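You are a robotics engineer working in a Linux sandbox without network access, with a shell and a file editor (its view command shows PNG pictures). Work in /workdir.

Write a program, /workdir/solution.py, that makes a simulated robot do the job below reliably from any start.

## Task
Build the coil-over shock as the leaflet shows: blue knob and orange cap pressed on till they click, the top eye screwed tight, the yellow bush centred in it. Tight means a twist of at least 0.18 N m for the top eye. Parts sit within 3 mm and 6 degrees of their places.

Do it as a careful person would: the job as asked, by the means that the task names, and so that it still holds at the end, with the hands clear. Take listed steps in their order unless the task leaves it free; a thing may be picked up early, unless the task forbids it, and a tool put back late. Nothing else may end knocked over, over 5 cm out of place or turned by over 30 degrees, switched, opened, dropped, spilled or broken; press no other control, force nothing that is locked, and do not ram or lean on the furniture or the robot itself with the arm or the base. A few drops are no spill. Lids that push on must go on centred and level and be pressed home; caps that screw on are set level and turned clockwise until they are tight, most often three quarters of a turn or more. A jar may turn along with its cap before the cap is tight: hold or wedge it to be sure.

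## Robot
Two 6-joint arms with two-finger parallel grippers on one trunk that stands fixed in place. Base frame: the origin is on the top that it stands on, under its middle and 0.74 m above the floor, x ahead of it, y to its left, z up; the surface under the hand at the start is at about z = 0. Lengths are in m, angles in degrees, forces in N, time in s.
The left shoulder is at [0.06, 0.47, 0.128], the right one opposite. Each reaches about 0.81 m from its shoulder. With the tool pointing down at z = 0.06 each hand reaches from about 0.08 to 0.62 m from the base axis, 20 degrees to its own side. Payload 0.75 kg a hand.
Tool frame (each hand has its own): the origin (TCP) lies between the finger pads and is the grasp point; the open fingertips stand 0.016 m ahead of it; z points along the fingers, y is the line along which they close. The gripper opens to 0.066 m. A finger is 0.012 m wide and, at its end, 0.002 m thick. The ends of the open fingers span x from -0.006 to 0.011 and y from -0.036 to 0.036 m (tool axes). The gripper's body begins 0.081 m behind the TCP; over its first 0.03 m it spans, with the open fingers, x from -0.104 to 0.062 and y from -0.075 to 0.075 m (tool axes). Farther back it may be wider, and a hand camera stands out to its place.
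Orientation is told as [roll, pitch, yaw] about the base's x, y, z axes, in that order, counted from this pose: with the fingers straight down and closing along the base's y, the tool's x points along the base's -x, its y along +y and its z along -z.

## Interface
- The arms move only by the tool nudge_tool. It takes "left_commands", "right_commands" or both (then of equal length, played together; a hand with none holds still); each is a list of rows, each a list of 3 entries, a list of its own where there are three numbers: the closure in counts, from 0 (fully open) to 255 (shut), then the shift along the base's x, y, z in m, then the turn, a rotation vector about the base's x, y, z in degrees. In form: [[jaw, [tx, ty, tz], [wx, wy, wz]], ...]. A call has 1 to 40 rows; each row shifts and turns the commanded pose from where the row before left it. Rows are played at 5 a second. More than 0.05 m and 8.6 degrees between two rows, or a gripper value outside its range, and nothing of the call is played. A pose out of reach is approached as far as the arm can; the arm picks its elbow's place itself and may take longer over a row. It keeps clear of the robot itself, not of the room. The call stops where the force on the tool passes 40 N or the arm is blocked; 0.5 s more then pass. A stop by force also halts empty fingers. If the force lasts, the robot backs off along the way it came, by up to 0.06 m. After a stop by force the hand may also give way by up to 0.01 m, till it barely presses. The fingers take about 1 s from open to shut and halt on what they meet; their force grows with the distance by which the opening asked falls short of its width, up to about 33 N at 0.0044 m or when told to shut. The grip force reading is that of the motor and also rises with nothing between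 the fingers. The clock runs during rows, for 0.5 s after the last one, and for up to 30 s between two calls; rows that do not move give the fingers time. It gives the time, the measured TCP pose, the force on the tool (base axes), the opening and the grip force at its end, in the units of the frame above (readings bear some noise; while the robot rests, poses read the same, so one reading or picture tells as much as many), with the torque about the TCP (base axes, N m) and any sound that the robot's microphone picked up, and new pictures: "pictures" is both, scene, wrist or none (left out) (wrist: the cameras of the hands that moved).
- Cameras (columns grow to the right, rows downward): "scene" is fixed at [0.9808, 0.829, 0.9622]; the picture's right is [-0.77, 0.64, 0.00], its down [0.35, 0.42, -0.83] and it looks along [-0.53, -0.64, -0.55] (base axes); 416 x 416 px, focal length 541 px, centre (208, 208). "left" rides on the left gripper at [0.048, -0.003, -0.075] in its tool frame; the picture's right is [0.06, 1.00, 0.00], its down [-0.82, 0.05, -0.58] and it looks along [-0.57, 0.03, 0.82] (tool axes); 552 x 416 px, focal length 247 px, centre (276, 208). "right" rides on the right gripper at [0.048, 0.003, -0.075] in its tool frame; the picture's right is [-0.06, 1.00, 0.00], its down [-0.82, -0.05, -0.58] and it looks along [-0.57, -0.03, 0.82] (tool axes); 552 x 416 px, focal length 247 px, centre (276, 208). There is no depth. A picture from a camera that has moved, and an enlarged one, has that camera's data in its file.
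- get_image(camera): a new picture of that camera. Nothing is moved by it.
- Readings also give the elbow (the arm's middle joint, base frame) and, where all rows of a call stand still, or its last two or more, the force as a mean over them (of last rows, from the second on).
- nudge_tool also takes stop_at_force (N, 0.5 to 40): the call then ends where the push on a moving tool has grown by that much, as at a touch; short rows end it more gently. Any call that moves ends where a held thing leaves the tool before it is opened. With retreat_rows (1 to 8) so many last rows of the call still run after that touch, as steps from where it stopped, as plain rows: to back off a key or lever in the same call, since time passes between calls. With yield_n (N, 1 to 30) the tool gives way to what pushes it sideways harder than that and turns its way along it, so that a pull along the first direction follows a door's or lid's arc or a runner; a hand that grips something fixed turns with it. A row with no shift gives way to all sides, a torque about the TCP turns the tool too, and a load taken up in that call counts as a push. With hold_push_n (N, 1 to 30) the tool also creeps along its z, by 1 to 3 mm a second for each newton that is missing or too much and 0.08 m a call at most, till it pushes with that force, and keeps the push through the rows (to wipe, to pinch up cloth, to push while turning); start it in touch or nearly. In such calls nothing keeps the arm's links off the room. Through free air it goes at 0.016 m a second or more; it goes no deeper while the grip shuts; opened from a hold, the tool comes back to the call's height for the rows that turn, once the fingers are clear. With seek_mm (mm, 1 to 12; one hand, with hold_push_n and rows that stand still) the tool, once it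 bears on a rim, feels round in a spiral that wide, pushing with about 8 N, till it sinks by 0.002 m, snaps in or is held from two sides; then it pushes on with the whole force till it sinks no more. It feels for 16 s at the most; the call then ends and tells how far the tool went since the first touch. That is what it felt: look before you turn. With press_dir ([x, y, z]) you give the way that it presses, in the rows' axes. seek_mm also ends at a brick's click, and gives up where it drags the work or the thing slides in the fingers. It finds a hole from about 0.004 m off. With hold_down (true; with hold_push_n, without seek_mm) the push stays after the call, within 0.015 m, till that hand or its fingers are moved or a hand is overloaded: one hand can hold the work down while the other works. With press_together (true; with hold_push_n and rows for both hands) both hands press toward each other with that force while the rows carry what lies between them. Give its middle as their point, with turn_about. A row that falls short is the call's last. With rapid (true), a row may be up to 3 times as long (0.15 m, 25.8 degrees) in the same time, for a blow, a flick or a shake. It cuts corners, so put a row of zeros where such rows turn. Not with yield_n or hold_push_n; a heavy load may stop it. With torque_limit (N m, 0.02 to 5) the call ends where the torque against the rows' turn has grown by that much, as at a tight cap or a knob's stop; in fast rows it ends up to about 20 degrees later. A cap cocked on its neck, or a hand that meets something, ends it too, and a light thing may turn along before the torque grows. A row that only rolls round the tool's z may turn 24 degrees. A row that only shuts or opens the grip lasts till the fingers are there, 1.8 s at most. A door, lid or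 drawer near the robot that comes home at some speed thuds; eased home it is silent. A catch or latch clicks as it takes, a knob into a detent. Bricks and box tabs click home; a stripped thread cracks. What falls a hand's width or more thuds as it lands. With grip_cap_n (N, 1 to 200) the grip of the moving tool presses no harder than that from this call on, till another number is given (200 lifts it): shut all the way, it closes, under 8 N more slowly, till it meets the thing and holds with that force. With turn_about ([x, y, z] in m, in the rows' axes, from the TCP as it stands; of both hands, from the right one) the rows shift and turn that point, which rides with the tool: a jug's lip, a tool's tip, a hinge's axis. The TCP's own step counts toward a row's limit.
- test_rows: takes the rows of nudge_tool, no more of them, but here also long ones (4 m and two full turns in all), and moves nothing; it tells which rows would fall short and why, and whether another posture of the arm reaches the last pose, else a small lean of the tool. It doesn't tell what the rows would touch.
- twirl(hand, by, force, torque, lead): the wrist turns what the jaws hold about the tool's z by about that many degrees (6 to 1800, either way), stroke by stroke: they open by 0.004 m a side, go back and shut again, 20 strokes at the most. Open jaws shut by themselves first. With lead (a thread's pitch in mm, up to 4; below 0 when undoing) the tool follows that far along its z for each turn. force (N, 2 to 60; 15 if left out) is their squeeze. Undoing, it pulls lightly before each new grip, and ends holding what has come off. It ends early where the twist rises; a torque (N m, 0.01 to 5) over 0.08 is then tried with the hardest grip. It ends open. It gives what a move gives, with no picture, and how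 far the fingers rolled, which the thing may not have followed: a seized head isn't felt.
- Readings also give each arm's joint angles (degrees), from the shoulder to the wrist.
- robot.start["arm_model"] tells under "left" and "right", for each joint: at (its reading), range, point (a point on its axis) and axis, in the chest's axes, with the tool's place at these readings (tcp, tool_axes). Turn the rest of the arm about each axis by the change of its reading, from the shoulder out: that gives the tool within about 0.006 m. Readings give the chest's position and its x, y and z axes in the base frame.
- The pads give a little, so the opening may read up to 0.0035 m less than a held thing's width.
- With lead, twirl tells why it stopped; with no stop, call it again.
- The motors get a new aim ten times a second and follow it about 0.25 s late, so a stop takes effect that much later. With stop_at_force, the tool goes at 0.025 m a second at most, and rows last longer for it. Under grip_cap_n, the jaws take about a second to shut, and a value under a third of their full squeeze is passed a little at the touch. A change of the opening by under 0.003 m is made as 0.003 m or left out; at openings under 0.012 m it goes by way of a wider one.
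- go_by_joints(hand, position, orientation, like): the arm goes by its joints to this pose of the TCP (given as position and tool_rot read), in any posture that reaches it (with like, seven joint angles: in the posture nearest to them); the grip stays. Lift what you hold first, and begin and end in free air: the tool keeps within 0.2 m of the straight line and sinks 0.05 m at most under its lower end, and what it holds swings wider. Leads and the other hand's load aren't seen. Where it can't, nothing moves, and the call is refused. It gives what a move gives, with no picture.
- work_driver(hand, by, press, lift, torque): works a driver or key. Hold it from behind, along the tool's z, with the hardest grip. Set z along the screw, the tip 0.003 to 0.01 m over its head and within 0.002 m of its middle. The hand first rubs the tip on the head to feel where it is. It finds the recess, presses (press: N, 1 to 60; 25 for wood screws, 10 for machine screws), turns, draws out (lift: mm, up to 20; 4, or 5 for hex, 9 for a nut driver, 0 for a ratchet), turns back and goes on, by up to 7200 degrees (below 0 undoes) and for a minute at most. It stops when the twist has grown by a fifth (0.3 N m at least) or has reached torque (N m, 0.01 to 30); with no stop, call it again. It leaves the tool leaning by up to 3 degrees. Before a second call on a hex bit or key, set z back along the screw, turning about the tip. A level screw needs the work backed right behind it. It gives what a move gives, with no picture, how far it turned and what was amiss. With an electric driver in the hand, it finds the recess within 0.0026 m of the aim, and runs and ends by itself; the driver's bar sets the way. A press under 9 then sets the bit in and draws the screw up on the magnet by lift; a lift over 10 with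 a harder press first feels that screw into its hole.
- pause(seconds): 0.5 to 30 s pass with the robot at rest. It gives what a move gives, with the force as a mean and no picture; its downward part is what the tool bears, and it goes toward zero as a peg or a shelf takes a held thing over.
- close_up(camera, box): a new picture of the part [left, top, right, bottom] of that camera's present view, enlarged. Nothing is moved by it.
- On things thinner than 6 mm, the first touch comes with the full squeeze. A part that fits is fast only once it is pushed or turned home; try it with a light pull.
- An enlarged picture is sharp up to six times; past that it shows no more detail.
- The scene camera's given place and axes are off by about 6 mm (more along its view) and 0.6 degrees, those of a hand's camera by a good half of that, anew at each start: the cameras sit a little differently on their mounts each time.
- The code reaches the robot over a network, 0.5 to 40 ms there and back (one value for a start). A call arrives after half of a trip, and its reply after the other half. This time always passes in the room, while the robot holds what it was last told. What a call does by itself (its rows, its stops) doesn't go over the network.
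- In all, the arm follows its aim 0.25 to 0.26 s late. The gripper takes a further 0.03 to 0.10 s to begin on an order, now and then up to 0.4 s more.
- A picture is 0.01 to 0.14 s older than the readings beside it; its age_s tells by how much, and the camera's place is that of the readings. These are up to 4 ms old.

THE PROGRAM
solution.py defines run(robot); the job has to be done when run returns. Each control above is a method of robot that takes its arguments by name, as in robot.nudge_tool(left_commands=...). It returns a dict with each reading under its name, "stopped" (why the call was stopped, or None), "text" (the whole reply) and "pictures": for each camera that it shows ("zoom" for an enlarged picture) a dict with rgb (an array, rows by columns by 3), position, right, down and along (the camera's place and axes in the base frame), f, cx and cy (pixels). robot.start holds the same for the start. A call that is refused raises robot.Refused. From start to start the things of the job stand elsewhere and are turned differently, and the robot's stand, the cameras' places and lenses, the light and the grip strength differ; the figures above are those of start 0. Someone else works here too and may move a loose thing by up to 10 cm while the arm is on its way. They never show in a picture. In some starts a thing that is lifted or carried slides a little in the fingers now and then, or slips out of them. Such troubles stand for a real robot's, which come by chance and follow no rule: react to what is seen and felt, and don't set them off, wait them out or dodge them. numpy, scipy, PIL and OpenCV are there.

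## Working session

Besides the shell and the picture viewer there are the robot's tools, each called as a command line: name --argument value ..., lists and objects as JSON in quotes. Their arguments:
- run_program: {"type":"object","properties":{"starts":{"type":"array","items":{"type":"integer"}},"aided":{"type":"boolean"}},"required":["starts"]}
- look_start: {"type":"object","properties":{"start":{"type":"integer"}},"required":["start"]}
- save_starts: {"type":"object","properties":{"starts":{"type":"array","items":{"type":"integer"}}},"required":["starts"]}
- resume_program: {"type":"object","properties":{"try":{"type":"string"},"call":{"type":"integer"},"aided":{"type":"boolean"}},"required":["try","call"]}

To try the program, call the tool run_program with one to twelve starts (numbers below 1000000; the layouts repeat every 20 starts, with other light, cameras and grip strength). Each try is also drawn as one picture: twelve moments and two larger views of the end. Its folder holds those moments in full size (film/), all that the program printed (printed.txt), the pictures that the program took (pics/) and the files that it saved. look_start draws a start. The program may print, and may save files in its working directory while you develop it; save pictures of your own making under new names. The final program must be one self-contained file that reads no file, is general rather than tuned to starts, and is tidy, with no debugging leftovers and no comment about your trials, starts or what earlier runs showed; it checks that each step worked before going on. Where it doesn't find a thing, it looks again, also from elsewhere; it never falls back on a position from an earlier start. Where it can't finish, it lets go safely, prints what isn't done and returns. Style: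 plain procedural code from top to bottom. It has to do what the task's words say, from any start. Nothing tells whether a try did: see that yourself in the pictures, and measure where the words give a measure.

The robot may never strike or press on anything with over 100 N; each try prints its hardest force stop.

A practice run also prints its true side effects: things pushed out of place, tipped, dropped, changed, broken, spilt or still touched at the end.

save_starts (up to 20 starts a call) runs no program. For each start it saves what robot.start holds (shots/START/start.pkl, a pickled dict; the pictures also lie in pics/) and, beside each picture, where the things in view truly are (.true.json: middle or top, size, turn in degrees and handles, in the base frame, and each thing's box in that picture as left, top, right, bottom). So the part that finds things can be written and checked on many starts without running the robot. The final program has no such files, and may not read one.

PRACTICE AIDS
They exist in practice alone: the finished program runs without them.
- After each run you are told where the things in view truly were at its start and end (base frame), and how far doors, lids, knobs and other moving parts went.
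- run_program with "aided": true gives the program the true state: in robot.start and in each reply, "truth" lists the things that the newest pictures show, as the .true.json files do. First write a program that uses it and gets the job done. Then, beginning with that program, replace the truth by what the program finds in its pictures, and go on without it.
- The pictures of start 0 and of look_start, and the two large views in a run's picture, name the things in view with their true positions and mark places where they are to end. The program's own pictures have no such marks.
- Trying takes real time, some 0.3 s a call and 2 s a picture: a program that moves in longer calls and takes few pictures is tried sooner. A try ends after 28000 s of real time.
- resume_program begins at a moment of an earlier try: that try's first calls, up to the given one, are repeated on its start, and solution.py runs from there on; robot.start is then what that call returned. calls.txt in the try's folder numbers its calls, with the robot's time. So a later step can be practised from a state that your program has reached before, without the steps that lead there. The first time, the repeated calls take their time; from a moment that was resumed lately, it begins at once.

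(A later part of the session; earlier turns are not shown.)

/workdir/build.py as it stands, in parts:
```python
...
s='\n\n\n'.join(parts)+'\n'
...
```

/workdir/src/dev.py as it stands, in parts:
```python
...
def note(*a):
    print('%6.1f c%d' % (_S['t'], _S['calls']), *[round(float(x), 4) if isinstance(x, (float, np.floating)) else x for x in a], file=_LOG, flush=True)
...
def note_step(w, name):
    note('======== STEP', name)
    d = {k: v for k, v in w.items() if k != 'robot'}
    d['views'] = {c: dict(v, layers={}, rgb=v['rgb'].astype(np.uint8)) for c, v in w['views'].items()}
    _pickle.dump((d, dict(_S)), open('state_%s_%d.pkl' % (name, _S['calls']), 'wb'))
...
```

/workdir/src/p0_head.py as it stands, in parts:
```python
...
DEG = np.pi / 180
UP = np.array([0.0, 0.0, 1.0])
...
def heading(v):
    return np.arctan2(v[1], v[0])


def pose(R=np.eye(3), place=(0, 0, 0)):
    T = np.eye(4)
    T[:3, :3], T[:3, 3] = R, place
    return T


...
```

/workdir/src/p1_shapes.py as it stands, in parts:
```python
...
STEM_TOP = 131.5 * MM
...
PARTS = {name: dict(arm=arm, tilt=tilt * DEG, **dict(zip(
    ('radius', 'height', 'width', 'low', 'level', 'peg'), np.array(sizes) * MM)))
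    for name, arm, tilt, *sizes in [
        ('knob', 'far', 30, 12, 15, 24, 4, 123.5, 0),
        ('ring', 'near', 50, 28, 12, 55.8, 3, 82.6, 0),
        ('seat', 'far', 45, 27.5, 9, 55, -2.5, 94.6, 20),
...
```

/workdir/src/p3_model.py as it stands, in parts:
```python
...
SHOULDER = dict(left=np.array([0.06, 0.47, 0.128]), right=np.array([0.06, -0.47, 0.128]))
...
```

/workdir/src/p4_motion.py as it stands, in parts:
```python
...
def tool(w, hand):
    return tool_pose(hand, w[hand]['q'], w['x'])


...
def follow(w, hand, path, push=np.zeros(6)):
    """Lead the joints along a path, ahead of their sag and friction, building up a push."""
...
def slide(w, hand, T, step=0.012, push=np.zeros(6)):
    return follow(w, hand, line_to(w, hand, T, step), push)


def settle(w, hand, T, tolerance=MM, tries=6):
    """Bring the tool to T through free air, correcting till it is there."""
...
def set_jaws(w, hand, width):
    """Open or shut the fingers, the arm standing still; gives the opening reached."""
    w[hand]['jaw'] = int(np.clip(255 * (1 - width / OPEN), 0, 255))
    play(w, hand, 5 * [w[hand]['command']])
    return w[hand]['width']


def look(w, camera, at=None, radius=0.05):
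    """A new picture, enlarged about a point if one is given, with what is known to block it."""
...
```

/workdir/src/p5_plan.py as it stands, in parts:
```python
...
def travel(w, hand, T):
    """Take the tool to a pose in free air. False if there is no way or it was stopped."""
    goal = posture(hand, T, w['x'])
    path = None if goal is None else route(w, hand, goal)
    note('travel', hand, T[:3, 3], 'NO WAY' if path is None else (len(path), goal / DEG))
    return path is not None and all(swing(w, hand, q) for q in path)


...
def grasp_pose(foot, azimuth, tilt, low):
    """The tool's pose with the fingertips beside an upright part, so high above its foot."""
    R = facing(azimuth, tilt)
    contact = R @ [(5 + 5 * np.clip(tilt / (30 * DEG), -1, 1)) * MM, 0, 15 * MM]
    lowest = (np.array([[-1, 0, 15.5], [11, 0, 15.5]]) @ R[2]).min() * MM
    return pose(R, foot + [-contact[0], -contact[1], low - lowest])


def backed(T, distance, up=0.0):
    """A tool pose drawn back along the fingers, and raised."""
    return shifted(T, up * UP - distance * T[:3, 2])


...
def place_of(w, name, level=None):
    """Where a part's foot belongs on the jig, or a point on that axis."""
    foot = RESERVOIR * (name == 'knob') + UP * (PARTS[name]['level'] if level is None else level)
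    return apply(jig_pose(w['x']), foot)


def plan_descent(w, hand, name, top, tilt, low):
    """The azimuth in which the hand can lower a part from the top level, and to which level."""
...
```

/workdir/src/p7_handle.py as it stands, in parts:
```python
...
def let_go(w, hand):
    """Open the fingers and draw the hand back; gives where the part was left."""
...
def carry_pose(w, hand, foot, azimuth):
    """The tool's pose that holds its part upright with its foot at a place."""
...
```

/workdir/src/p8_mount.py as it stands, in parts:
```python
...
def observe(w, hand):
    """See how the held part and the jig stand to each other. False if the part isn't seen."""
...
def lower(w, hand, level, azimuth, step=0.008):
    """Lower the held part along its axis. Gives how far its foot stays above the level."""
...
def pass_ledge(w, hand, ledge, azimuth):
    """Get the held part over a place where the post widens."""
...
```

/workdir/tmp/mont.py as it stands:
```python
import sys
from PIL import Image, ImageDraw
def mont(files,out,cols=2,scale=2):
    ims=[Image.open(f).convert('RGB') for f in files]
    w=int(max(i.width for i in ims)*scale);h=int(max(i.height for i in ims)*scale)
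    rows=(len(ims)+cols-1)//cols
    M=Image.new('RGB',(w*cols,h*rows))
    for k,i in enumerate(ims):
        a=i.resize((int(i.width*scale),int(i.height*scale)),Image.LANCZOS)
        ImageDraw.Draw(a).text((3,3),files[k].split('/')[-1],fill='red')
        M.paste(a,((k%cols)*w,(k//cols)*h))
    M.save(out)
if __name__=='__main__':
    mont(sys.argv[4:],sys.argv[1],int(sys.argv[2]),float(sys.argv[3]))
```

```bash
cd /workdir && cat src/p7*.py src/p8*.py src/p9*.py src/dev.py build.py
```

```text
# ---------------------------------------------------------------------------------------------
# Taking parts, and setting them down
# ---------------------------------------------------------------------------------------------

def held_pose(w, hand, x=None):
    x = w['x'] if x is None else x
    return tool_pose(hand, w[hand]['q'], x) @ grip_pose(w[hand], x)


def loosen_grip(w, mm, degrees):
    """Allow for the held part's having moved in the fingers."""
    name = w['left']['held'] or w['right']['held']
    w['doubt'][SLOT['grip'], SLOT['grip']] += spread(mm, np.array([1, 1, name in STAND_IN]) * degrees)


def sight_held(w, hand, view):
    """Correct the grip by the held part as this view shows it. False if it doesn't show it."""
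    name = w[hand]['held']
    refresh(w, view, screens(w))
    found = sight(w, view, SHAPE[name], lambda x: held_pose(w, hand, x), spread(0.2, 0.2), 3)
    good = convincing(found)
    show(w, view, 'held ' + name, SHAPE[name], found, good)
    if good:
        learn(w, view, found)
    return good


def still_held(w, hand):
    return w[hand]['width'] > 0.45 * PARTS[w[hand]['held']]['width']


def let_go(w, hand):
    """Open the fingers and draw the hand back; gives where the part was left."""
    name, T = w[hand]['held'], held_pose(w, hand)
    set_jaws(w, hand, min(OPEN, w[hand]['width'] + 0.015))
    w[hand]['held'] = None
    slide(w, hand, backed(tool(w, hand), 0.04, 0.005), 0.008)
    return T


def pick(w, name, plan):
    """Look at a loose part from close by, take it and lift it. False if that failed."""
    hand, part = plan['hand'], PARTS[name]
    arm = w[hand]

    def grasp():
        T = w['loose'][name]
        azimuth = plan['azimuth']
        if name in ('eye', 'bush'):
            azimuth += wrap(heading(T[:3, 0]) - azimuth, np.pi / 2)
        return grasp_pose(T[:3, 3], azimuth, plan['tilt'], plan['low'])

    set_jaws(w, hand, opening_for(name))
    if not travel(w, hand, backed(grasp(), 0.04, 0.005)):
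        return False
    for distance in (0.02, 0.004):
        if not look_closely(w, hand, name):
            return False
        settle(w, hand, backed(grasp(), distance), 2 * MM if distance > 0.01 else 1.2 * MM)
    settle(w, hand, grasp(), tries=3)
    width = set_jaws(w, hand, 0)
    note('gripped', name, width, gap(tool(w, hand), grasp()) * [1e3, 1e3, 1e3, 57, 57, 57])
    if not 0.45 * part['width'] < width < part['width'] + 3 * MM:
        set_jaws(w, hand, opening_for(name))
        slide(w, hand, backed(grasp(), 0.04, 0.005))
        return False
    T = w['loose'].pop(name)
    arm['held'], arm['grip'], arm['plan'] = name, inv(tool(w, hand)) @ T, plan
    arm['grip'][1, 3] = 0
    w['x'][SLOT['grip']] = w['doubt'][SLOT['grip']] = w['doubt'][:, SLOT['grip']] = 0
    loosen_grip(w, 1.5, 2.5)
    slide(w, hand, backed(tool(w, hand), 0, 0.032), 0.006)
    return sight_held(w, hand, look(w, hand))


def carry_pose(w, hand, foot, azimuth):
    """The tool's pose that holds its part upright with its foot at a place."""
    grip = grip_pose(w[hand], w['x'])
    T = pose(facing(azimuth, w[hand]['plan']['tilt']))
    axis = (T @ grip)[:3, 2]
    T = pose(rot(unit(np.cross(axis, UP)) * np.arccos(min(axis[2], 1))) @ T[:3, :3])
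    return shifted(T, foot - (T @ grip)[:3, 3])


def set_down(w, hand, spot, azimuth):
    """Stand the held part on the table."""
    name = w[hand]['held']
    if not travel(w, hand, carry_pose(w, hand, spot + 0.03 * UP, azimuth)):
        return False
    loosen_grip(w, 1, 2)
    sight_held(w, hand, look(w, hand))
    settle(w, hand, carry_pose(w, hand, spot + 0.008 * UP, azimuth), 2 * MM)
    slide(w, hand, carry_pose(w, hand, spot - 0.002 * UP, azimuth), 0.003)
    T = let_go(w, hand)
    w['loose'][name] = pose(rz(heading(T[:3, 0])), T[:3, 3] * [1, 1, 0])
    return look_closely(w, hand, name)


def fetch(w, name):
    """Get a part into the hand that mounts it, at the tilt that this needs."""
    part = PARTS[name]
    hand = w[part['arm']]
    plan = plan_grasp(w, hand, name, w['loose'][name], part['tilt'])
    if not plan or plan['ease'] < 0.15:
        staging = plan_staging(w, name)
        note('staging', name, staging)
        if not staging:
            return False
        take, spot, put = staging
        if not (pick(w, name, take) and set_down(w, take['hand'], spot, put['azimuth'])):
            return False
        if take['hand'] != hand:
            park(w, take['hand'])
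        plan = plan_grasp(w, hand, name, w['loose'][name], part['tilt'])
    note('plan', name, plan)
    return bool(plan) and pick(w, name, plan)
# ---------------------------------------------------------------------------------------------
# Mounting the parts
# ---------------------------------------------------------------------------------------------

def observe(w, hand):
    """See how the held part and the jig stand to each other. False if the part isn't seen."""
    loosen_grip(w, 0.7, 1.5)
    view = look(w, hand)
    seen = sight_held(w, hand, view)
    sight_jig(w, view, 2, screens(w, jig=False))
    view = look(w, 'scene', held_pose(w, hand)[:3, 3] - 0.03 * UP, 0.09)
    sight_jig(w, view, 1, screens(w, jig=False))
    sight_held(w, hand, view)
    T = held_pose(w, hand)
    note('observed', (T[:3, 3] - place_of(w, w[hand]['held'], 0)) * 1e3, T[:2, 2] / DEG)
    return seen


def lower(w, hand, level, azimuth, step=0.008):
    """Lower the held part along its axis. Gives how far its foot stays above the level."""
    foot = place_of(w, w[hand]['held'], level)
    slide(w, hand, carry_pose(w, hand, foot, azimuth), step)
    miss = held_pose(w, hand)[:3, 3] - foot
    note('lowered', level, miss * 1e3)
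    return miss[2]


def wiggle(w, hand, level, azimuth):
    """Feel round in a spiral, bearing down lightly."""
    path = [w[hand]['q']]
    for turn in np.linspace(0, 2.5, 21):
        aside = rz(2 * np.pi * turn)[:, 0] * min(1 + turn, 2.5, 8 * (2.5 - turn)) * MM
        T = carry_pose(w, hand, place_of(w, w[hand]['held'], level) + aside, azimuth)
        path.append(joints_for(w, hand, T, path[-1]))
    follow(w, hand, path[1:])


def pass_ledge(w, hand, ledge, azimuth):
    """Get the held part over a place where the post widens."""
    name = w[hand]['held']
    for _ in range(4):
        above = place_of(w, name, ledge + 4 * MM)
        settle(w, hand, carry_pose(w, hand, above, azimuth), 1.5 * MM)
        if not observe(w, hand):
            return False
        settle(w, hand, carry_pose(w, hand, above, azimuth), 0.7 * MM)
        if lower(w, hand, ledge - 4 * MM, azimuth, 0.002) > 2 * MM:
            wiggle(w, hand, ledge - 4 * MM, azimuth)
        observe(w, hand)
        if held_pose(w, hand)[2, 3] < ledge - 1.5 * MM:
            return True
    return False


def press(w, hand, direction, forces):
    """Push harder and harder till something clicks."""
    clicks, q = w['clicks'], w[hand]['q']
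    for force in forces:
        follow(w, hand, 3 * [q], np.r_[force * direction, 0, 0, 0])
        note('pressed', force, tool(w, hand)[:3, 3] * 1e3, w[hand]['force'])
        if w['clicks'] > clicks:
            break
    follow(w, hand, 3 * [w[hand]['q']])
    return w['clicks'] > clicks


def press_home(w, hand, name):
    """Press on the top of the knob, or on the cap either side of the rod, till it clicks."""
    top = place_of(w, name) + UP * PARTS[name]['height']
    azimuth = heading(top - SHOULDER[hand])
    tilt, width = (10 * DEG, 0.002) if name == 'knob' else (35 * DEG, 0.019)
    set_jaws(w, hand, width)
    touch = grasp_pose(top, azimuth, tilt, 0)
    if not travel(w, hand, backed(touch, 0.03, 0.01)):
        return False
    settle(w, hand, backed(touch, 0, 0.008))
    slide(w, hand, touch, 0.002)
    clicked = press(w, hand, -UP, (8, 14, 20, 26, 32))
    slide(w, hand, backed(touch, 0, 0.008))
    slide(w, hand, backed(touch, 0.04, 0.01))
    return clicked


def thread_on(w, name):
    """Lower the held part over the post or the stem to its place, and leave it there."""
    part = PARTS[name]
    hand = w[part['arm']]
    top = STEM_TOP if name == 'knob' else ROD_TIP
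    plan = w[hand]['plan']
    note_step(w, 'held' + name)
    azimuth, end = plan_descent(w, hand, name, top + 0.02, plan['tilt'], plan['low'])
    note('descent', name, azimuth, end)
    if azimuth is None or not travel(w, hand, carry_pose(w, hand, place_of(w, name, top + 0.02), azimuth)):
        return False
    if not observe(w, hand):
        return False
    for ledge in LEDGES[name]:
        if not pass_ledge(w, hand, ledge, azimuth):
            return False
    clicks = w['clicks']
    if held_pose(w, hand)[2, 3] > end + 0.015:
        lower(w, hand, end + 0.006, azimuth)
    lower(w, hand, end, azimuth, 0.002)
    T = let_go(w, hand)
    w['mounted'][name] = pose(rz(heading(T[:3, 0])), place_of(w, name))
    if name in ('knob', 'cap') and w['clicks'] == clicks:
        check_mounted(w, hand, name)
        press_home(w, hand, name)
    return check_mounted(w, hand, name)


LEDGES = dict(knob=[STEM_TOP], ring=[0.1655], seat=[0.1655], helper=[0.1655], coupler=[0.1655],
              cap=[ROD_TIP - 0.006], packer=[ROD_TIP], cone=[ROD_TIP], spring=[0.18], perch=[ROD_TIP], eye=[ROD_TIP])


def check_mounted(w, hand, name):
    for camera in (hand, 'scene'):
        T = w['mounted'][name]
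        view = look(w, camera, *([T[:3, 3], 0.08] if camera == 'scene' else []))
        refresh(w, view, screens(w, but=[name]))
        slack = spread([1, 1, 3], [2, 2, 15 if name in STAND_IN else 0.01])
        found = sight(w, view, SHAPE[name], lambda x: T, slack, 3)
        show(w, view, 'mounted ' + name, SHAPE[name], found, convincing(found))
    return True
def new_state(robot):
    w = dict(robot=robot, x=np.zeros(len(ERRORS)), doubt=np.diag(ERRORS ** 2), views={}, clicks=0,
             white={camera: np.array([150.0, 168, 175]) for camera in HANDS + ('scene',)},
             loose={}, mounted={}, pegs={}, leaflet=0.15)
    for hand in HANDS:
        w[hand] = dict(jaw=0, bias=np.zeros(6), held=None)
    take_readings(w, robot.start)
    return w


def fit_part(w, name):
    """Fetch a part and mount it, looking for it again whenever it isn't where it should be."""
    hand = w[PARTS[name]['arm']]
    for _ in range(5):
        park(w, HANDS[hand == 'left'])
        if (w[hand]['held'] or fetch(w, name)) and thread_on(w, name):
            return True
        for arm in HANDS:
            if w[arm]['held'] and not still_held(w, arm):
                w['loose'][name] = pose(place=held_pose(w, arm)[:3, 3] * [1, 1, 0])
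                w[arm]['held'] = None
        if name in w['mounted']:
            return False
        if not w[hand]['held']:
            find_again(w, name)
    return False


def assemble(w):
    for name in PARTS:
        if name in w['mounted']:
            continue
        note_step(w, name)
        if name == 'eye':
            return
        if not fit_part(w, name):
            print('Not done:', name)
            return


def run(robot):
    w = new_state(robot)
    find_parts(w, calibrate(w, survey(w)))
    assemble(w)
# ---- development hooks ----
import os as _os, time as _time
np.set_printoptions(precision=2, suppress=True, linewidth=200)
_S = dict(t=0, n=0, calls=0, save=True)
_LOG = open('log.txt', 'a') if _os.path.basename(_os.getcwd()) != 'workdir' else None
_RAW = open('raw.txt', 'a') if _LOG else None
def note(*a):
    print('%6.1f c%d' % (_S['t'], _S['calls']), *[round(float(x), 4) if isinstance(x, (float, np.floating)) else x for x in a], file=_LOG, flush=True)
def note_reply(w, control, arguments, reply):
    _S['calls'] += 1; _S['t'] = reply.get('time_s', _S['t'])
    if _LOG: print('c%d' % _S['calls'], control, reply.get('text', '').replace('\n', ' | '), file=_RAW, flush=True)
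    extra = [l for l in reply.get('text', '').split('\n') if l.strip() and not l.startswith(('left_', 'right_', 'time_s', 'chest', 'left joints', 'right joints', 'truth', 'stops so far'))]
    if control not in ('get_image', 'close_up') and (extra or reply.get('stopped')): note('REPLY', control, ' | '.join(extra)[:300])
def overlay(view, items, scale=1.5):
    im = cv2.resize(view['rgb'].astype(np.uint8), None, fx=scale, fy=scale, interpolation=cv2.INTER_CUBIC)
    for shape, T, col in items:
        E = visible_edges(view, shape, T, 6.); uv = project(view, apply(T, E['points']))[0]
        for p in uv: cv2.circle(im, tuple(np.round(((p + .5) * scale - .5) * 16).astype(int).tolist()), 14, col, -1, cv2.LINE_AA, 4)
    return im
def show(w, view, name, shape, found, good):
    _S['n'] += 1
    note('  see#%d' % _S['n'], view['camera'], name, 'OK' if good else 'NO', *(('sc%.2f rk%.2f su%.1f n%d' % (found['score'], found['rank'], found['surprise'], found['count']), gap(found['T'], found['expected']) * [1e3, 1e3, 1e3, 57, 57, 57] if 'expected' in found else found['T'][:3, 3] * 1e3) if found else ()))
    if _S['save'] and name != 'fingers':
        _os.makedirs('see', exist_ok=True)
        im = overlay(view, [(shape, found['T'], (0, 255, 0) if good else (255, 0, 255))] if found else [])
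        if view['camera'] in HANDS: im = im[::-1, ::-1]
        cv2.imwrite('see/%03d_%s.jpg' % (_S['n'], name.replace(' ', '_')), im[..., ::-1])
import pickle as _pickle
def note_step(w, name):
    note('======== STEP', name)
    d = {k: v for k, v in w.items() if k != 'robot'}
    d['views'] = {c: dict(v, layers={}, rgb=v['rgb'].astype(np.uint8)) for c, v in w['views'].items()}
    _pickle.dump((d, dict(_S)), open('state_%s_%d.pkl' % (name, _S['calls']), 'wb'))
_run = run
def run(robot):
    f = '/workdir/resume.txt'
    if robot.start.get('time_s', 0) > 0 and _os.path.exists(f):
        spec = open(f).read().split(); w, s = _pickle.load(open(spec[0], 'rb')); _S.update(s)
        w['robot'] = robot; take_readings(w, robot.start)
        if len(spec) > 1: return exec(open(spec[1]).read(), dict(globals(), w=w))
        return assemble(w)
    _run(robot)
import glob,re,sys
final='final' in sys.argv
parts=[open(f).read().rstrip('\n') for f in sorted(glob.glob('/workdir/src/p*.py'))]
s='\n\n\n'.join(parts)+'\n'
if final: s=re.sub(r'(?m)^\s*?( +)(note|note_\w+|show)\(.*\)\n','',s)
else: s+='\n\n'+open('/workdir/src/dev.py').read()
compile(s,'solution.py','exec')
open('/workdir/solution.py','w').write(s)
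print(len(s.split('\n')),'lines; long:',[i+1 for i,l in enumerate(s.split('\n')) if len(l)>100][:20] if final else '')
import ast,builtins
tree=ast.parse(s); top={n.name for n in tree.body if isinstance(n,ast.FunctionDef)}
glob_=set(top)|{x.id for n in tree.body if not isinstance(n,ast.FunctionDef) for x in ast.walk(n) if isinstance(x,ast.Name) and isinstance(x.ctx,ast.Store)}|{(a.asname or a.name) for n in tree.body if isinstance(n,(ast.Import,ast.ImportFrom)) for a in n.names}|set(dir(builtins))
used={x.id for x in ast.walk(tree) if isinstance(x,ast.Name) and isinstance(x.ctx,ast.Load)}
for f in tree.body:
    if isinstance(f,ast.FunctionDef):
        loc={x.id for x in ast.walk(f) if isinstance(x,ast.Name) and isinstance(x.ctx,ast.Store)}|{a.arg for a in ast.walk(f) if isinstance(a,ast.arg)}|{x.name for x in ast.walk(f) if isinstance(x,(ast.FunctionDef,ast.ExceptHandler)) and x is not f}
        called={x.func.id for x in ast.walk(f) if isinstance(x,ast.Call) and isinstance(x.func,ast.Name)}
        if loc&top&called: print('SHADOW',f.name,loc&top&called)
        und={x.id for x in ast.walk(f) if isinstance(x,ast.Name)}-loc-glob_
        if und: print('UNDEFINED',f.name,und)
if final: print('unused:',(glob_-set(dir(builtins)))-used)
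```

```bash
cd /workdir && ls && ls runs && ls tmp | head -80 && cat exp.py && cat resume.txt && cat runs/018*/calls.txt | tail -30
```

```text
__pycache__
build.py
core.py
dv.py
exp.py
kin.py
old
pics
resume.txt
runs
shapes.py
shots
solution.py
src
start0
tmp
vis.py
002_start1
003_start3
004_start16
005_start10
006_start10
007_start10
008_start10
009_start0
009_start12
009_start17
009_start3
010_start10
010_start3
011_start10
012_start10
013_start10
013_start3
014_start10
014_start3
015_start10
016_start10
017_start10
018_start10
a.png
b.png
ba.py
ba0.pkl
ba1.pkl
ba1b.pkl
ba2.pkl
ba2.py
ed.py
em.py
em2.py
emdata.pkl
h.txt
helper.png
jigs.pkl
layouts.pkl
ld.py
lg.sh
m0.png
m1.png
m2.png
m3.png
m4.png
mont.py
mount.pkl
o1.py
o2.py
plot.py
sag.py
sag2.py
sag3.py
sag4.py
sag5.py
sag6.py
sh.py
show8.py
spring.png
t1.py
t10.py
t11.py
t2.py
t3.py
t4.py
t5.py
t6.py
t7.py
t8.py
t9.py
name='knob'; hand=w['far']
fetch(w,name); note_step(w,'heldknob')
plan=w[hand]['plan']
azimuth,end=plan_descent(w,hand,name,STEM_TOP+.02,plan['tilt'],plan['low'])
travel(w,hand,carry_pose(w,hand,place_of(w,name,STEM_TOP+.02),azimuth)); observe(w,hand)
pass_ledge(w,hand,STEM_TOP,azimuth)
def pic(tag):
    v=look(w,'scene',place_of(w,name),0.01); cv2.imwrite('k_%s.png'%tag,v['rgb'][...,::-1])
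    note('state',tag,tool(w,hand)[:3,3]*1e3,w[hand]['force'])
lower(w,hand,0.1245,azimuth,0.001); pic('a')
for f in (5,10,15,20):
    press(w,hand,-UP,[f]); pic('b%d'%f)
    q=w[hand]['q']; z=held_pose(w,hand)[2,3]
    slide(w,hand,shifted(tool(w,hand),[0,0,.004]),.001); pic('c%d'%f)
    follow(w,hand,[q,q])
/workdir/runs/016_start10/state_knob_30.pkl /workdir/exp.py
80 78.5 s nudge_tool
81 80.0 s nudge_tool
82 80.1 s get_image
83 80.3 s close_up
84 82.1 s nudge_tool
85 82.1 s close_up
86 83.4 s nudge_tool
87 84.7 s nudge_tool
88 84.7 s close_up
89 86.5 s nudge_tool
90 86.5 s close_up
91 87.6 s nudge_tool
92 88.9 s nudge_tool
93 90.2 s nudge_tool
94 90.3 s close_up
95 92.0 s nudge_tool
96 92.0 s close_up
97 93.1 s nudge_tool
98 94.5 s nudge_tool
99 95.8 s nudge_tool
100 95.8 s close_up
101 97.5 s nudge_tool
102 97.5 s close_up
103 98.7 s nudge_tool
104 100.0 s nudge_tool
105 101.3 s nudge_tool
106 101.3 s close_up
107 103.0 s nudge_tool
108 103.0 s close_up
109 104.2 s nudge_tool
```

View /workdir/start0/pics/000_scene.png

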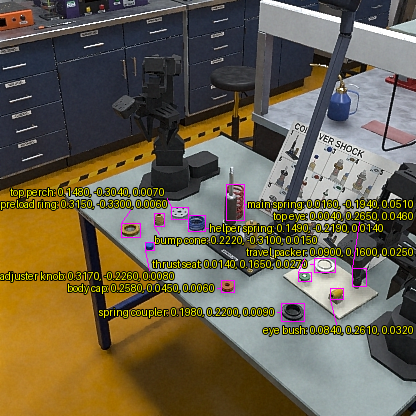

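```bash
cd /workdir; ls pics | head; ls runs/002_start1 runs/018_start10; cat shots/10/pics/000_scene.true.json | head -80
```

```text
runs/002_start1:
pics

runs/018_start10:
calls.txt
film
film.png
k_a.png
k_b10.png
k_b15.png
k_b20.png
k_b5.png
k_c10.png
k_c15.png
k_c20.png
k_c5.png
log.txt
pics
printed.txt
raw.txt
see
solution.py
state_heldknob_70.pkl
{"time_s": 0.0, "things": [{"name": "preload ring", "centre": [0.255, -0.313, 0.006], "size": [0.056, 0.056, 0.012], "yaw": 120.0, "tilt": 0, "foot_top_z": [0.0, 0.012], "box": [128, 216, 146, 228]}, {"name": "thrust seat", "centre": [0.072, 0.159, 0.027], "size": [0.055, 0.055, 0.009], "yaw": 93.0, "tilt": 0, "foot_top_z": [0.022, 0.031], "box": [281, 263, 303, 278]}, {"name": "helper spring", "centre": [0.141, -0.196, 0.014], "size": [0.052, 0.052, 0.028], "yaw": 124.0, "tilt": 0, "foot_top_z": [0.0, 0.028], "box": [180, 216, 197, 231]}, {"name": "spring coupler", "centre": [0.233, 0.272, 0.009], "size": [0.055, 0.055, 0.018], "yaw": 73.0, "tilt": 0, "foot_top_z": [0.0, 0.018], "box": [268, 322, 294, 344]}, {"name": "travel packer", "centre": [0.148, 0.163, 0.025], "size": [0.031, 0.031, 0.005], "yaw": 93.0, "tilt": 0, "foot_top_z": [0.022, 0.027], "box": [266, 279, 278, 289]}, {"name": "bump cone", "centre": [0.192, -0.404, 0.015], "size": [0.031, 0.031, 0.03], "yaw": 76.0, "tilt": 0, "foot_top_z": [0.0, 0.03], "box": [135, 196, 145, 208]}, {"name": "main spring", "centre": [0.053, -0.286, 0.051], "size": [0.055, 0.055, 0.102], "yaw": 54.0, "tilt": 0, "foot_top_z": [0.0, 0.102], "box": [185, 176, 202, 210]}, {"name": "top perch", "centre": [0.283, -0.181, 0.007], "size": [0.055, 0.055, 0.013], "yaw": 87.0, "tilt": 0, "foot_top_z": [0.0, 0.013], "box": [142, 238, 161, 251]}, {"name": "eye bush", "centre": [0.132, 0.262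, 0.032], "size": [0.02, 0.032, 0.02], "yaw": 93.0, "tilt": 6, "foot_top_z": [0.021, 0.043], "box": [301, 295, 316, 308]}, {"name": "body cap", "centre": [0.237, 0.025, 0.006], "size": [0.034, 0.034, 0.012], "yaw": 117.0, "tilt": 0, "foot_top_z": [0.0, 0.012], "box": [202, 269, 215, 281]}, {"name": "top eye", "centre": [0.052, 0.258, 0.046], "size": [0.032, 0.022, 0.047], "yaw": 93.0, "tilt": 0, "foot_top_z": [0.022, 0.069], "box": [322, 271, 338, 292]}, {"name": "adjuster knob", "centre": [0.141, -0.297, 0.008], "size": [0.024, 0.024, 0.015], "yaw": 75.0, "tilt": 0, "foot_top_z": [0.0, 0.015], "box": [167, 208, 174, 215]}]}
```

```bash
cd /workdir && ls pics runs/002_start1/pics tmp/*.png; python3 tmp/mont.py tmp/a.png 3 0.8 runs/018_start10/k_a.png runs/018_start10/k_b5.png runs/018_start10/k_c5.png runs/018_start10/k_b10.png runs/018_start10/k_c10.png runs/018_start10/k_b15.png runs/018_start10/k_c15.png runs/018_start10/k_b20.png runs/018_start10/k_c20.png; tail -40 runs/018_start10/log.txt | cut -c1-200
```

```text
tmp/a.png
tmp/b.png
tmp/helper.png
tmp/m0.png
tmp/m1.png
tmp/m2.png
tmp/m3.png
tmp/m4.png
tmp/spring.png

pics:

runs/002_start1/pics:
000_left.json
000_left.png
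000_right.json
000_right.png
000_scene.json
000_scene.png
  63.0 c62 settle 2 [-0.5  -1.25  0.17 -0.31 -0.08 -0.28] [-0.01 -0.05 -0.11  0.    0.02  0.  ]
  63.0 c63   see#52 left knob OK sc0.81 rk1.52 su0.4 n130 [ 2.09  1.55  0.06  0.08 -0.01  0.02]
  65.2 c65 settle 2 [ 0.3  -0.82  0.92  0.06  0.08 -0.11] [-0.03 -0.12 -0.    0.   -0.07  0.  ]
  67.0 c67 settle 2 [ 0.05 -0.37  0.24 -0.12 -0.22  0.  ] [-0.01 -0.08 -0.24  0.    0.16  0.  ]
  68.9 c68 gripped knob 0.0231 [-0.21  1.83 -2.28  0.17  0.19 -0.05]
  70.8 c70   see#53 left held knob OK sc0.81 rk1.47 su4.6 n108 [ 1.12 -2.46 -1.77 -0.76 -0.51  0.  ]
  70.8 c70 ======== STEP heldknob
  70.8 c70 travel left [ 0.13 -0.    0.17] (3, array([-82.6 ,   5.12,  98.32,   2.04,  46.5 ,  -3.06]))
  74.6 c74   see#54 left held knob OK sc0.78 rk1.45 su0.3 n110 [-0.16 -0.08  0.19 -0.77 -0.02  0.  ]
  74.6 c74   see#55 left jig OK sc0.78 rk1.23 su7.2 n410 [ 1.49  0.83 -1.99  0.31 -0.06 -0.01]
  74.6 c75   see#56 scene jig OK sc0.69 rk1.18 su0.3 n843 [ 0.33  0.3   0.21  0.05 -0.07  0.03]
  74.6 c75   see#57 scene held knob OK sc0.49 rk0.88 su3.6 n101 [-0.54  1.12 -0.29  0.04  0.01  0.04]
  74.6 c75 observed [ -1.42  -0.13 155.12] [0.06 0.67]
  76.2 c76 settle 1 [ 0.68 -0.36 -0.98  0.16  0.17  0.03] [-0.04 -0.11  0.08  0.   -0.04  0.  ]
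  76.2 c77   see#58 left held knob OK sc0.80 rk1.47 su0.3 n109 [ 0.24 -0.35 -0.12 -0.21  0.03 -0.  ]
  76.2 c77   see#59 left jig OK sc0.82 rk1.33 su0.8 n327 [-0.36  0.01  0.3  -0.    0.01 -0.04]
  76.2 c78   see#60 scene jig OK sc0.69 rk1.19 su0.4 n904 [ 0.18  0.1   0.15  0.06 -0.01 -0.02]
  76.2 c78   see#61 scene held knob OK sc0.48 rk0.86 su1.7 n101 [-0.44  0.32  0.43  0.35 -0.21  0.  ]
  76.2 c78 observed [ -0.58   0.4  136.6 ] [-0.33 -0.01]
  78.5 c80 settle 2 [ 0.12 -0.57  0.14 -0.14  0.01  0.11] [-0.01 -0.12  0.09  0.   -0.02  0.  ]
  80.0 c81 lowered 0.1275 [ 0.2  -0.96  0.15]
  80.0 c82   see#62 left held knob OK sc0.83 rk1.50 su0.3 n113 [ 0.23  0.22 -0.25 -0.03  0.13  0.  ]
  80.0 c82   see#63 left jig OK sc0.81 rk1.33 su0.2 n326 [-0.19  0.01  0.07  0.01  0.01 -0.03]
  80.0 c83   see#64 scene jig OK sc0.70 rk1.21 su0.3 n878 [ 0.17  0.12  0.16  0.03  0.01 -0.03]
  80.0 c83   see#65 scene held knob OK sc0.50 rk0.88 su0.6 n103 [-0.25  0.24  0.23  0.14 -0.16  0.  ]
  80.0 c83 observed [  0.3  -0.5 127.6] [-0.1  0.1]
  82.1 c84 lowered 0.1245 [ 0.19 -0.46 -0.28]
  82.1 c85 state a [132.94  -3.79 146.08] [-0.8  6.2  1.6]
  83.4 c86 pressed 5 [133.01  -3.81 146.46] [-0.6 -1.5  2.8]
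  84.7 c88 state b5 [133.    -3.91 146.86] [-1.3  5.6 -3.5]
  86.5 c90 state c5 [132.96  -4.05 149.8 ] [-0.6  1.1 -5.3]
  88.9 c92 pressed 10 [132.66  -3.62 146.47] [-0.5  0.9  4.1]
  90.2 c94 state b10 [132.79  -3.74 146.68] [-0.8  4.5 -2.1]
  92.0 c96 state c10 [132.96  -4.55 150.67] [ 0.1  1.3 -4.6]
  94.5 c98 pressed 15 [132.52  -3.81 145.45] [ 0.5 -1.   7.8]
  95.8 c100 state b15 [132.69  -4.2  146.35] [-0.5  4.5  0.1]
  97.5 c102 state c15 [133.17  -4.61 150.08] [ 0.4  3.7 -4.6]
 100.0 c104 pressed 20 [132.48  -3.81 145.27] [ 1.  -3.8 13.6]
 101.3 c106 state b20 [132.5   -4.21 145.75] [0.  3.  0.7]
 103.0 c108 state c20 [132.76  -4.41 149.26] [ 0.4  1.1 -5.7]
```

View /workdir/tmp/a.png

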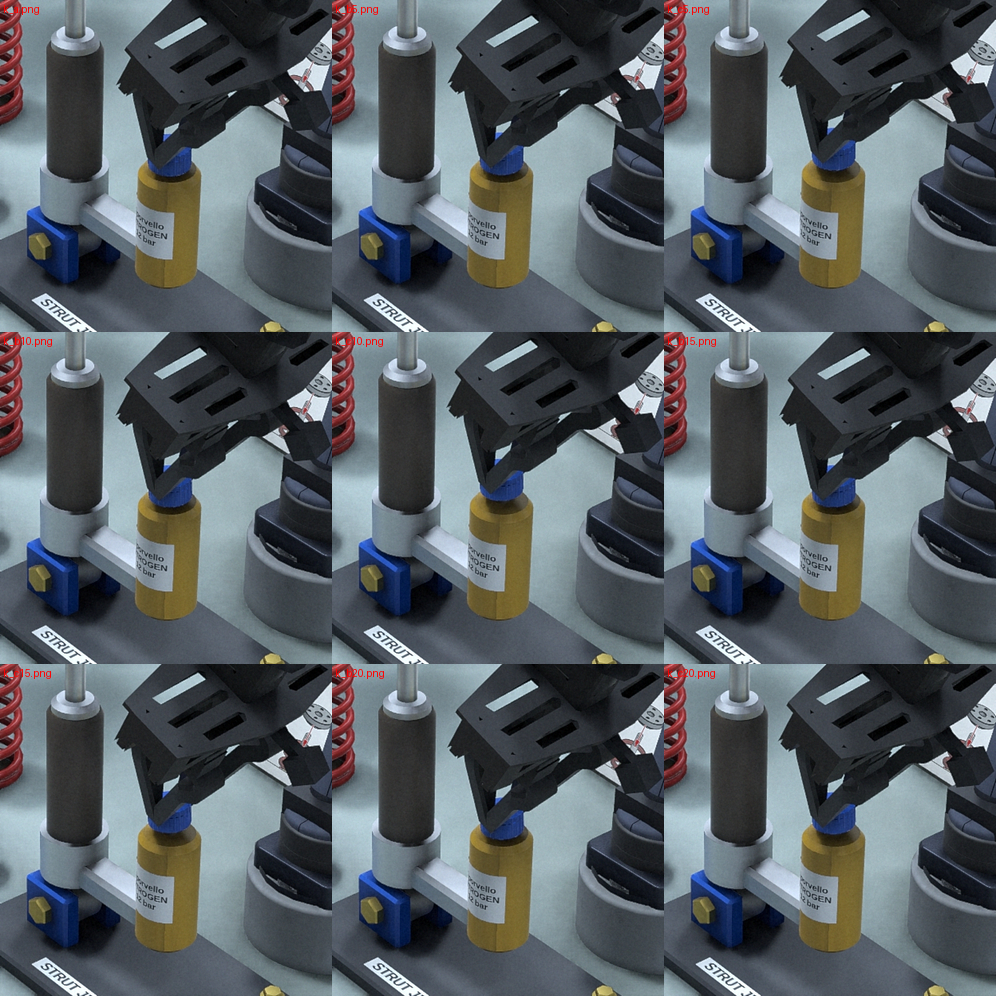

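```bash
cd /workdir && for d in runs/003_start3 runs/004_start16 runs/005_start10; do echo $d; ls $d $d/pics | tr '\n' ' '; echo; done
```

```text
runs/003_start3
runs/003_start3: calls.txt film film.png pics printed.txt solution.py  runs/003_start3/pics: 000_left.json 000_left.png 000_right.json 000_right.png 000_scene.json 000_scene.png 001_zoom.json 001_zoom.png 002_zoom.json 002_zoom.png 003_zoom.json 003_zoom.png 004_zoom.json 004_zoom.png 005_zoom.json 005_zoom.png 006_zoom.json 006_zoom.png 007_zoom.json 007_zoom.png 008_zoom.json 008_zoom.png 009_zoom.json 009_zoom.png 
runs/004_start16
runs/004_start16: film film.png pics printed.txt solution.py  runs/004_start16/pics: 000_left.json 000_left.png 000_right.json 000_right.png 000_scene.json 000_scene.png 
runs/005_start10
runs/005_start10: calls.txt film film.png pics printed.txt solution.py  runs/005_start10/pics: 000_left.json 000_left.png 000_right.json 000_right.png 000_scene.json 000_scene.png 001_zoom.json 001_zoom.png 002_zoom.json 002_zoom.png 003_zoom.json 003_zoom.png 004_zoom.json 004_zoom.png 005_zoom.json 005_zoom.png 006_zoom.json 006_zoom.png 007_zoom.json 007_zoom.png 008_zoom.json 008_zoom.png 009_zoom.json 009_zoom.png 010_zoom.json 010_zoom.png 011_zoom.json 011_zoom.png 012_zoom.json 012_zoom.png 013_zoom.json 013_zoom.png 014_zoom.json 014_zoom.png 015_zoom.json 015_zoom.png 016_zoom.json 016_zoom.png 
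```

```bash
cd /workdir && python3 tmp/mont.py tmp/a.png 3 0.8 runs/003_start3/pics/00[1-9]_zoom.png
```

```text
(no output)
```

View /workdir/tmp/a.png

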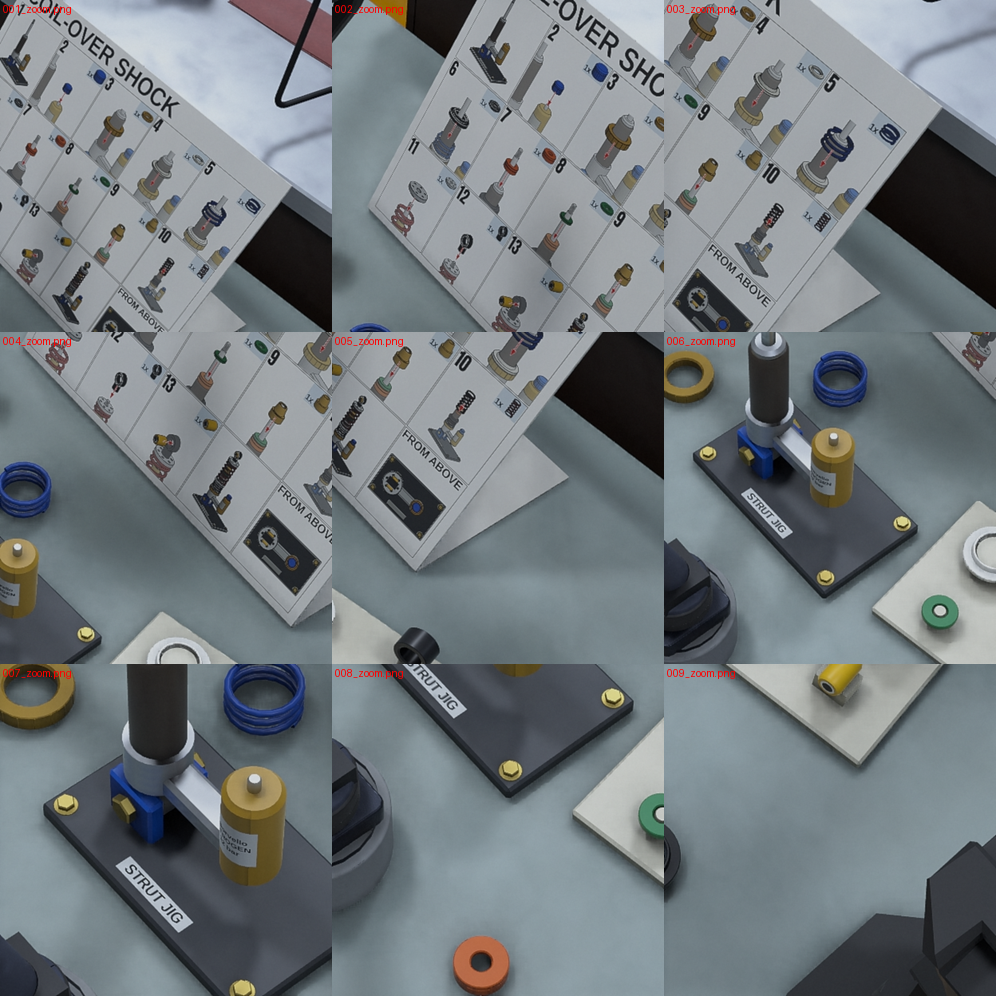

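```bash
cd /workdir && cat > exp.py <<'EOF'
name='knob'; hand=w['far']
plan=w[hand]['plan']
azimuth,end=plan_descent(w,hand,name,STEM_TOP+.02,plan['tilt'],plan['low'])
travel(w,hand,carry_pose(w,hand,place_of(w,name,STEM_TOP+.02),azimuth)); observe(w,hand)
pass_ledge(w,hand,STEM_TOP,azimuth)
lower(w,hand,0.1235,azimuth,0.002)
T=let_go(w,hand)
w['mounted'][name]=pose(np.eye(3),place_of(w,name))
def pic(tag):
    v=look(w,'scene',place_of(w,name),0.01); cv2.imwrite('k_%s.png'%tag,v['rgb'][...,::-1])
    note('state',tag,tool(w,hand)[:3,3]*1e3,w[hand]['force'],w[hand]['torque'])
top = place_of(w, name) + UP * PARTS[name]['height']
azimuth = heading(top - SHOULDER[hand])
set_jaws(w, hand, 0)
touch = grasp_pose(top, azimuth, 5*DEG, 0)
travel(w, hand, backed(touch, 0.02, 0.0))
settle(w, hand, backed(touch, 0, 0.006))
note_step(w,'overknob')
pic('a')
slide(w, hand, touch, 0.002)
pic('b')
q=w[hand]['q']
for f in (8,14,20,26,32,38):
    ok=follow(w, hand, 3 * [q], np.r_[0,0,-f, 0, 0, 0])
    pic('f%d'%f)
    if w['clicks'] or not ok: break
follow(w,hand,3*[q]); slide(w, hand, backed(touch, 0, 0.008)); pic('z')
EOF
echo "/workdir/runs/018_start10/state_heldknob_70.pkl /workdir/exp.py" > resume.txt; python3 build.py
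```

```text
1609 lines; long: 
```

resume_program --try "018_start10" --call 70

```text
start 10: the program ran to its end; ended at 96 s after 29 calls; force stops 0; side effects: none; picture: runs/019_start10/film.png
truly, at the start (base frame, m): preload ring middle [0.255, -0.313, 0.006], turned 120.0 degrees; thrust seat middle [0.072, 0.159, 0.027], turned 93.0 degrees; helper spring middle [0.141, -0.196, 0.014], turned 124.0 degrees; spring coupler middle [0.233, 0.272, 0.009], turned 73.0 degrees; travel packer middle [0.148, 0.163, 0.025], turned 93.0 degrees; bump cone middle [0.192, -0.404, 0.015], turned 76.0 degrees; main spring middle [0.053, -0.286, 0.051], turned 54.0 degrees; top perch middle [0.283, -0.181, 0.007], turned 87.0 degrees; eye bush middle [0.132, 0.262, 0.032], turned 93.0 degrees; body cap middle [0.237, 0.025, 0.006], turned 117.0 degrees; top eye middle [0.052, 0.258, 0.046], turned 93.0 degrees; adjuster knob middle [0.141, -0.297, 0.008], turned 75.0 degrees
truly, at the end (base frame, m): preload ring middle [0.255, -0.313, 0.006], turned 120.0 degrees; thrust seat middle [0.072, 0.159, 0.027], turned 93.0 degrees; helper spring middle [0.141, -0.196, 0.014], turned 124.0 degrees; spring coupler middle [0.233, 0.272, 0.009], turned 73.0 degrees; travel packer middle [0.148, 0.163, 0.025], turned 93.0 degrees; bump cone middle [0.192, -0.404, 0.015], turned 76.0 degrees; main spring middle [0.053, -0.286, 0.051], turned 54.0 degrees; top perch middle [0.283, -0.181, 0.007], turned 87.0 degrees; eye bush middle [0.132, 0.262, 0.032], turned 93.0 degrees; body cap middle [0.237, 0.025, 0.006], turned 117.0 degrees; top eye middle [0.052, 0.258, 0.046], turned 93.0 degrees; adjuster knob middle [0.13, -0.005, 0.13], turned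 -73.0 degrees; spring board middle [0.099, 0.211, 0.014], turned 93.0 degrees; leaflet middle [-0.185, 0.032, 0.133], turned 86.0 degrees
[ WARN:0@55.925] global loadsave.cpp:1063 imwrite_ Unsupported depth image for selected encoder is fallbacked to CV_8U.
```

```bash
cd /workdir && grep -E "state|REPLY|lowered" runs/019_start10/log.txt | cut -c1-200; python3 tmp/mont.py tmp/a.png 3 0.8 runs/019_start10/k_*.png
```

```text
  78.4 c79 lowered 0.1275 [ 0.29 -0.8   0.99]
  80.2 c82 lowered 0.1235 [-0.19 -0.18  0.83]
  88.3 c88 state a [133.71  -9.13 160.53] [-0.6  2.9  0.2] [-0.12  0.    0.01]
  89.7 c90 state b [133.59  -9.83 155.32] [-0.8  3.2  3.6] [-0.16 -0.02 -0.06]
  91.0 c92 state f8 [133.46  -8.84 155.52] [-0.2  1.   2.5] [0.09 0.01 0.01]
  92.3 c94 state f14 [133.65  -9.61 155.12] [ 0.8 -0.4 11.6] [0.29 0.1  0.01]
  93.7 c95 REPLY nudge_tool heard: snap
  93.7 c96 state f20 [133.17  -8.87 154.15] [ 0.3 -4.9 17.6] [0.3  0.05 0.01]
  95.9 c99 state z [133.4   -9.59 162.14] [-1.   2.3 -4.8] [-0.19 -0.09  0.02]
```

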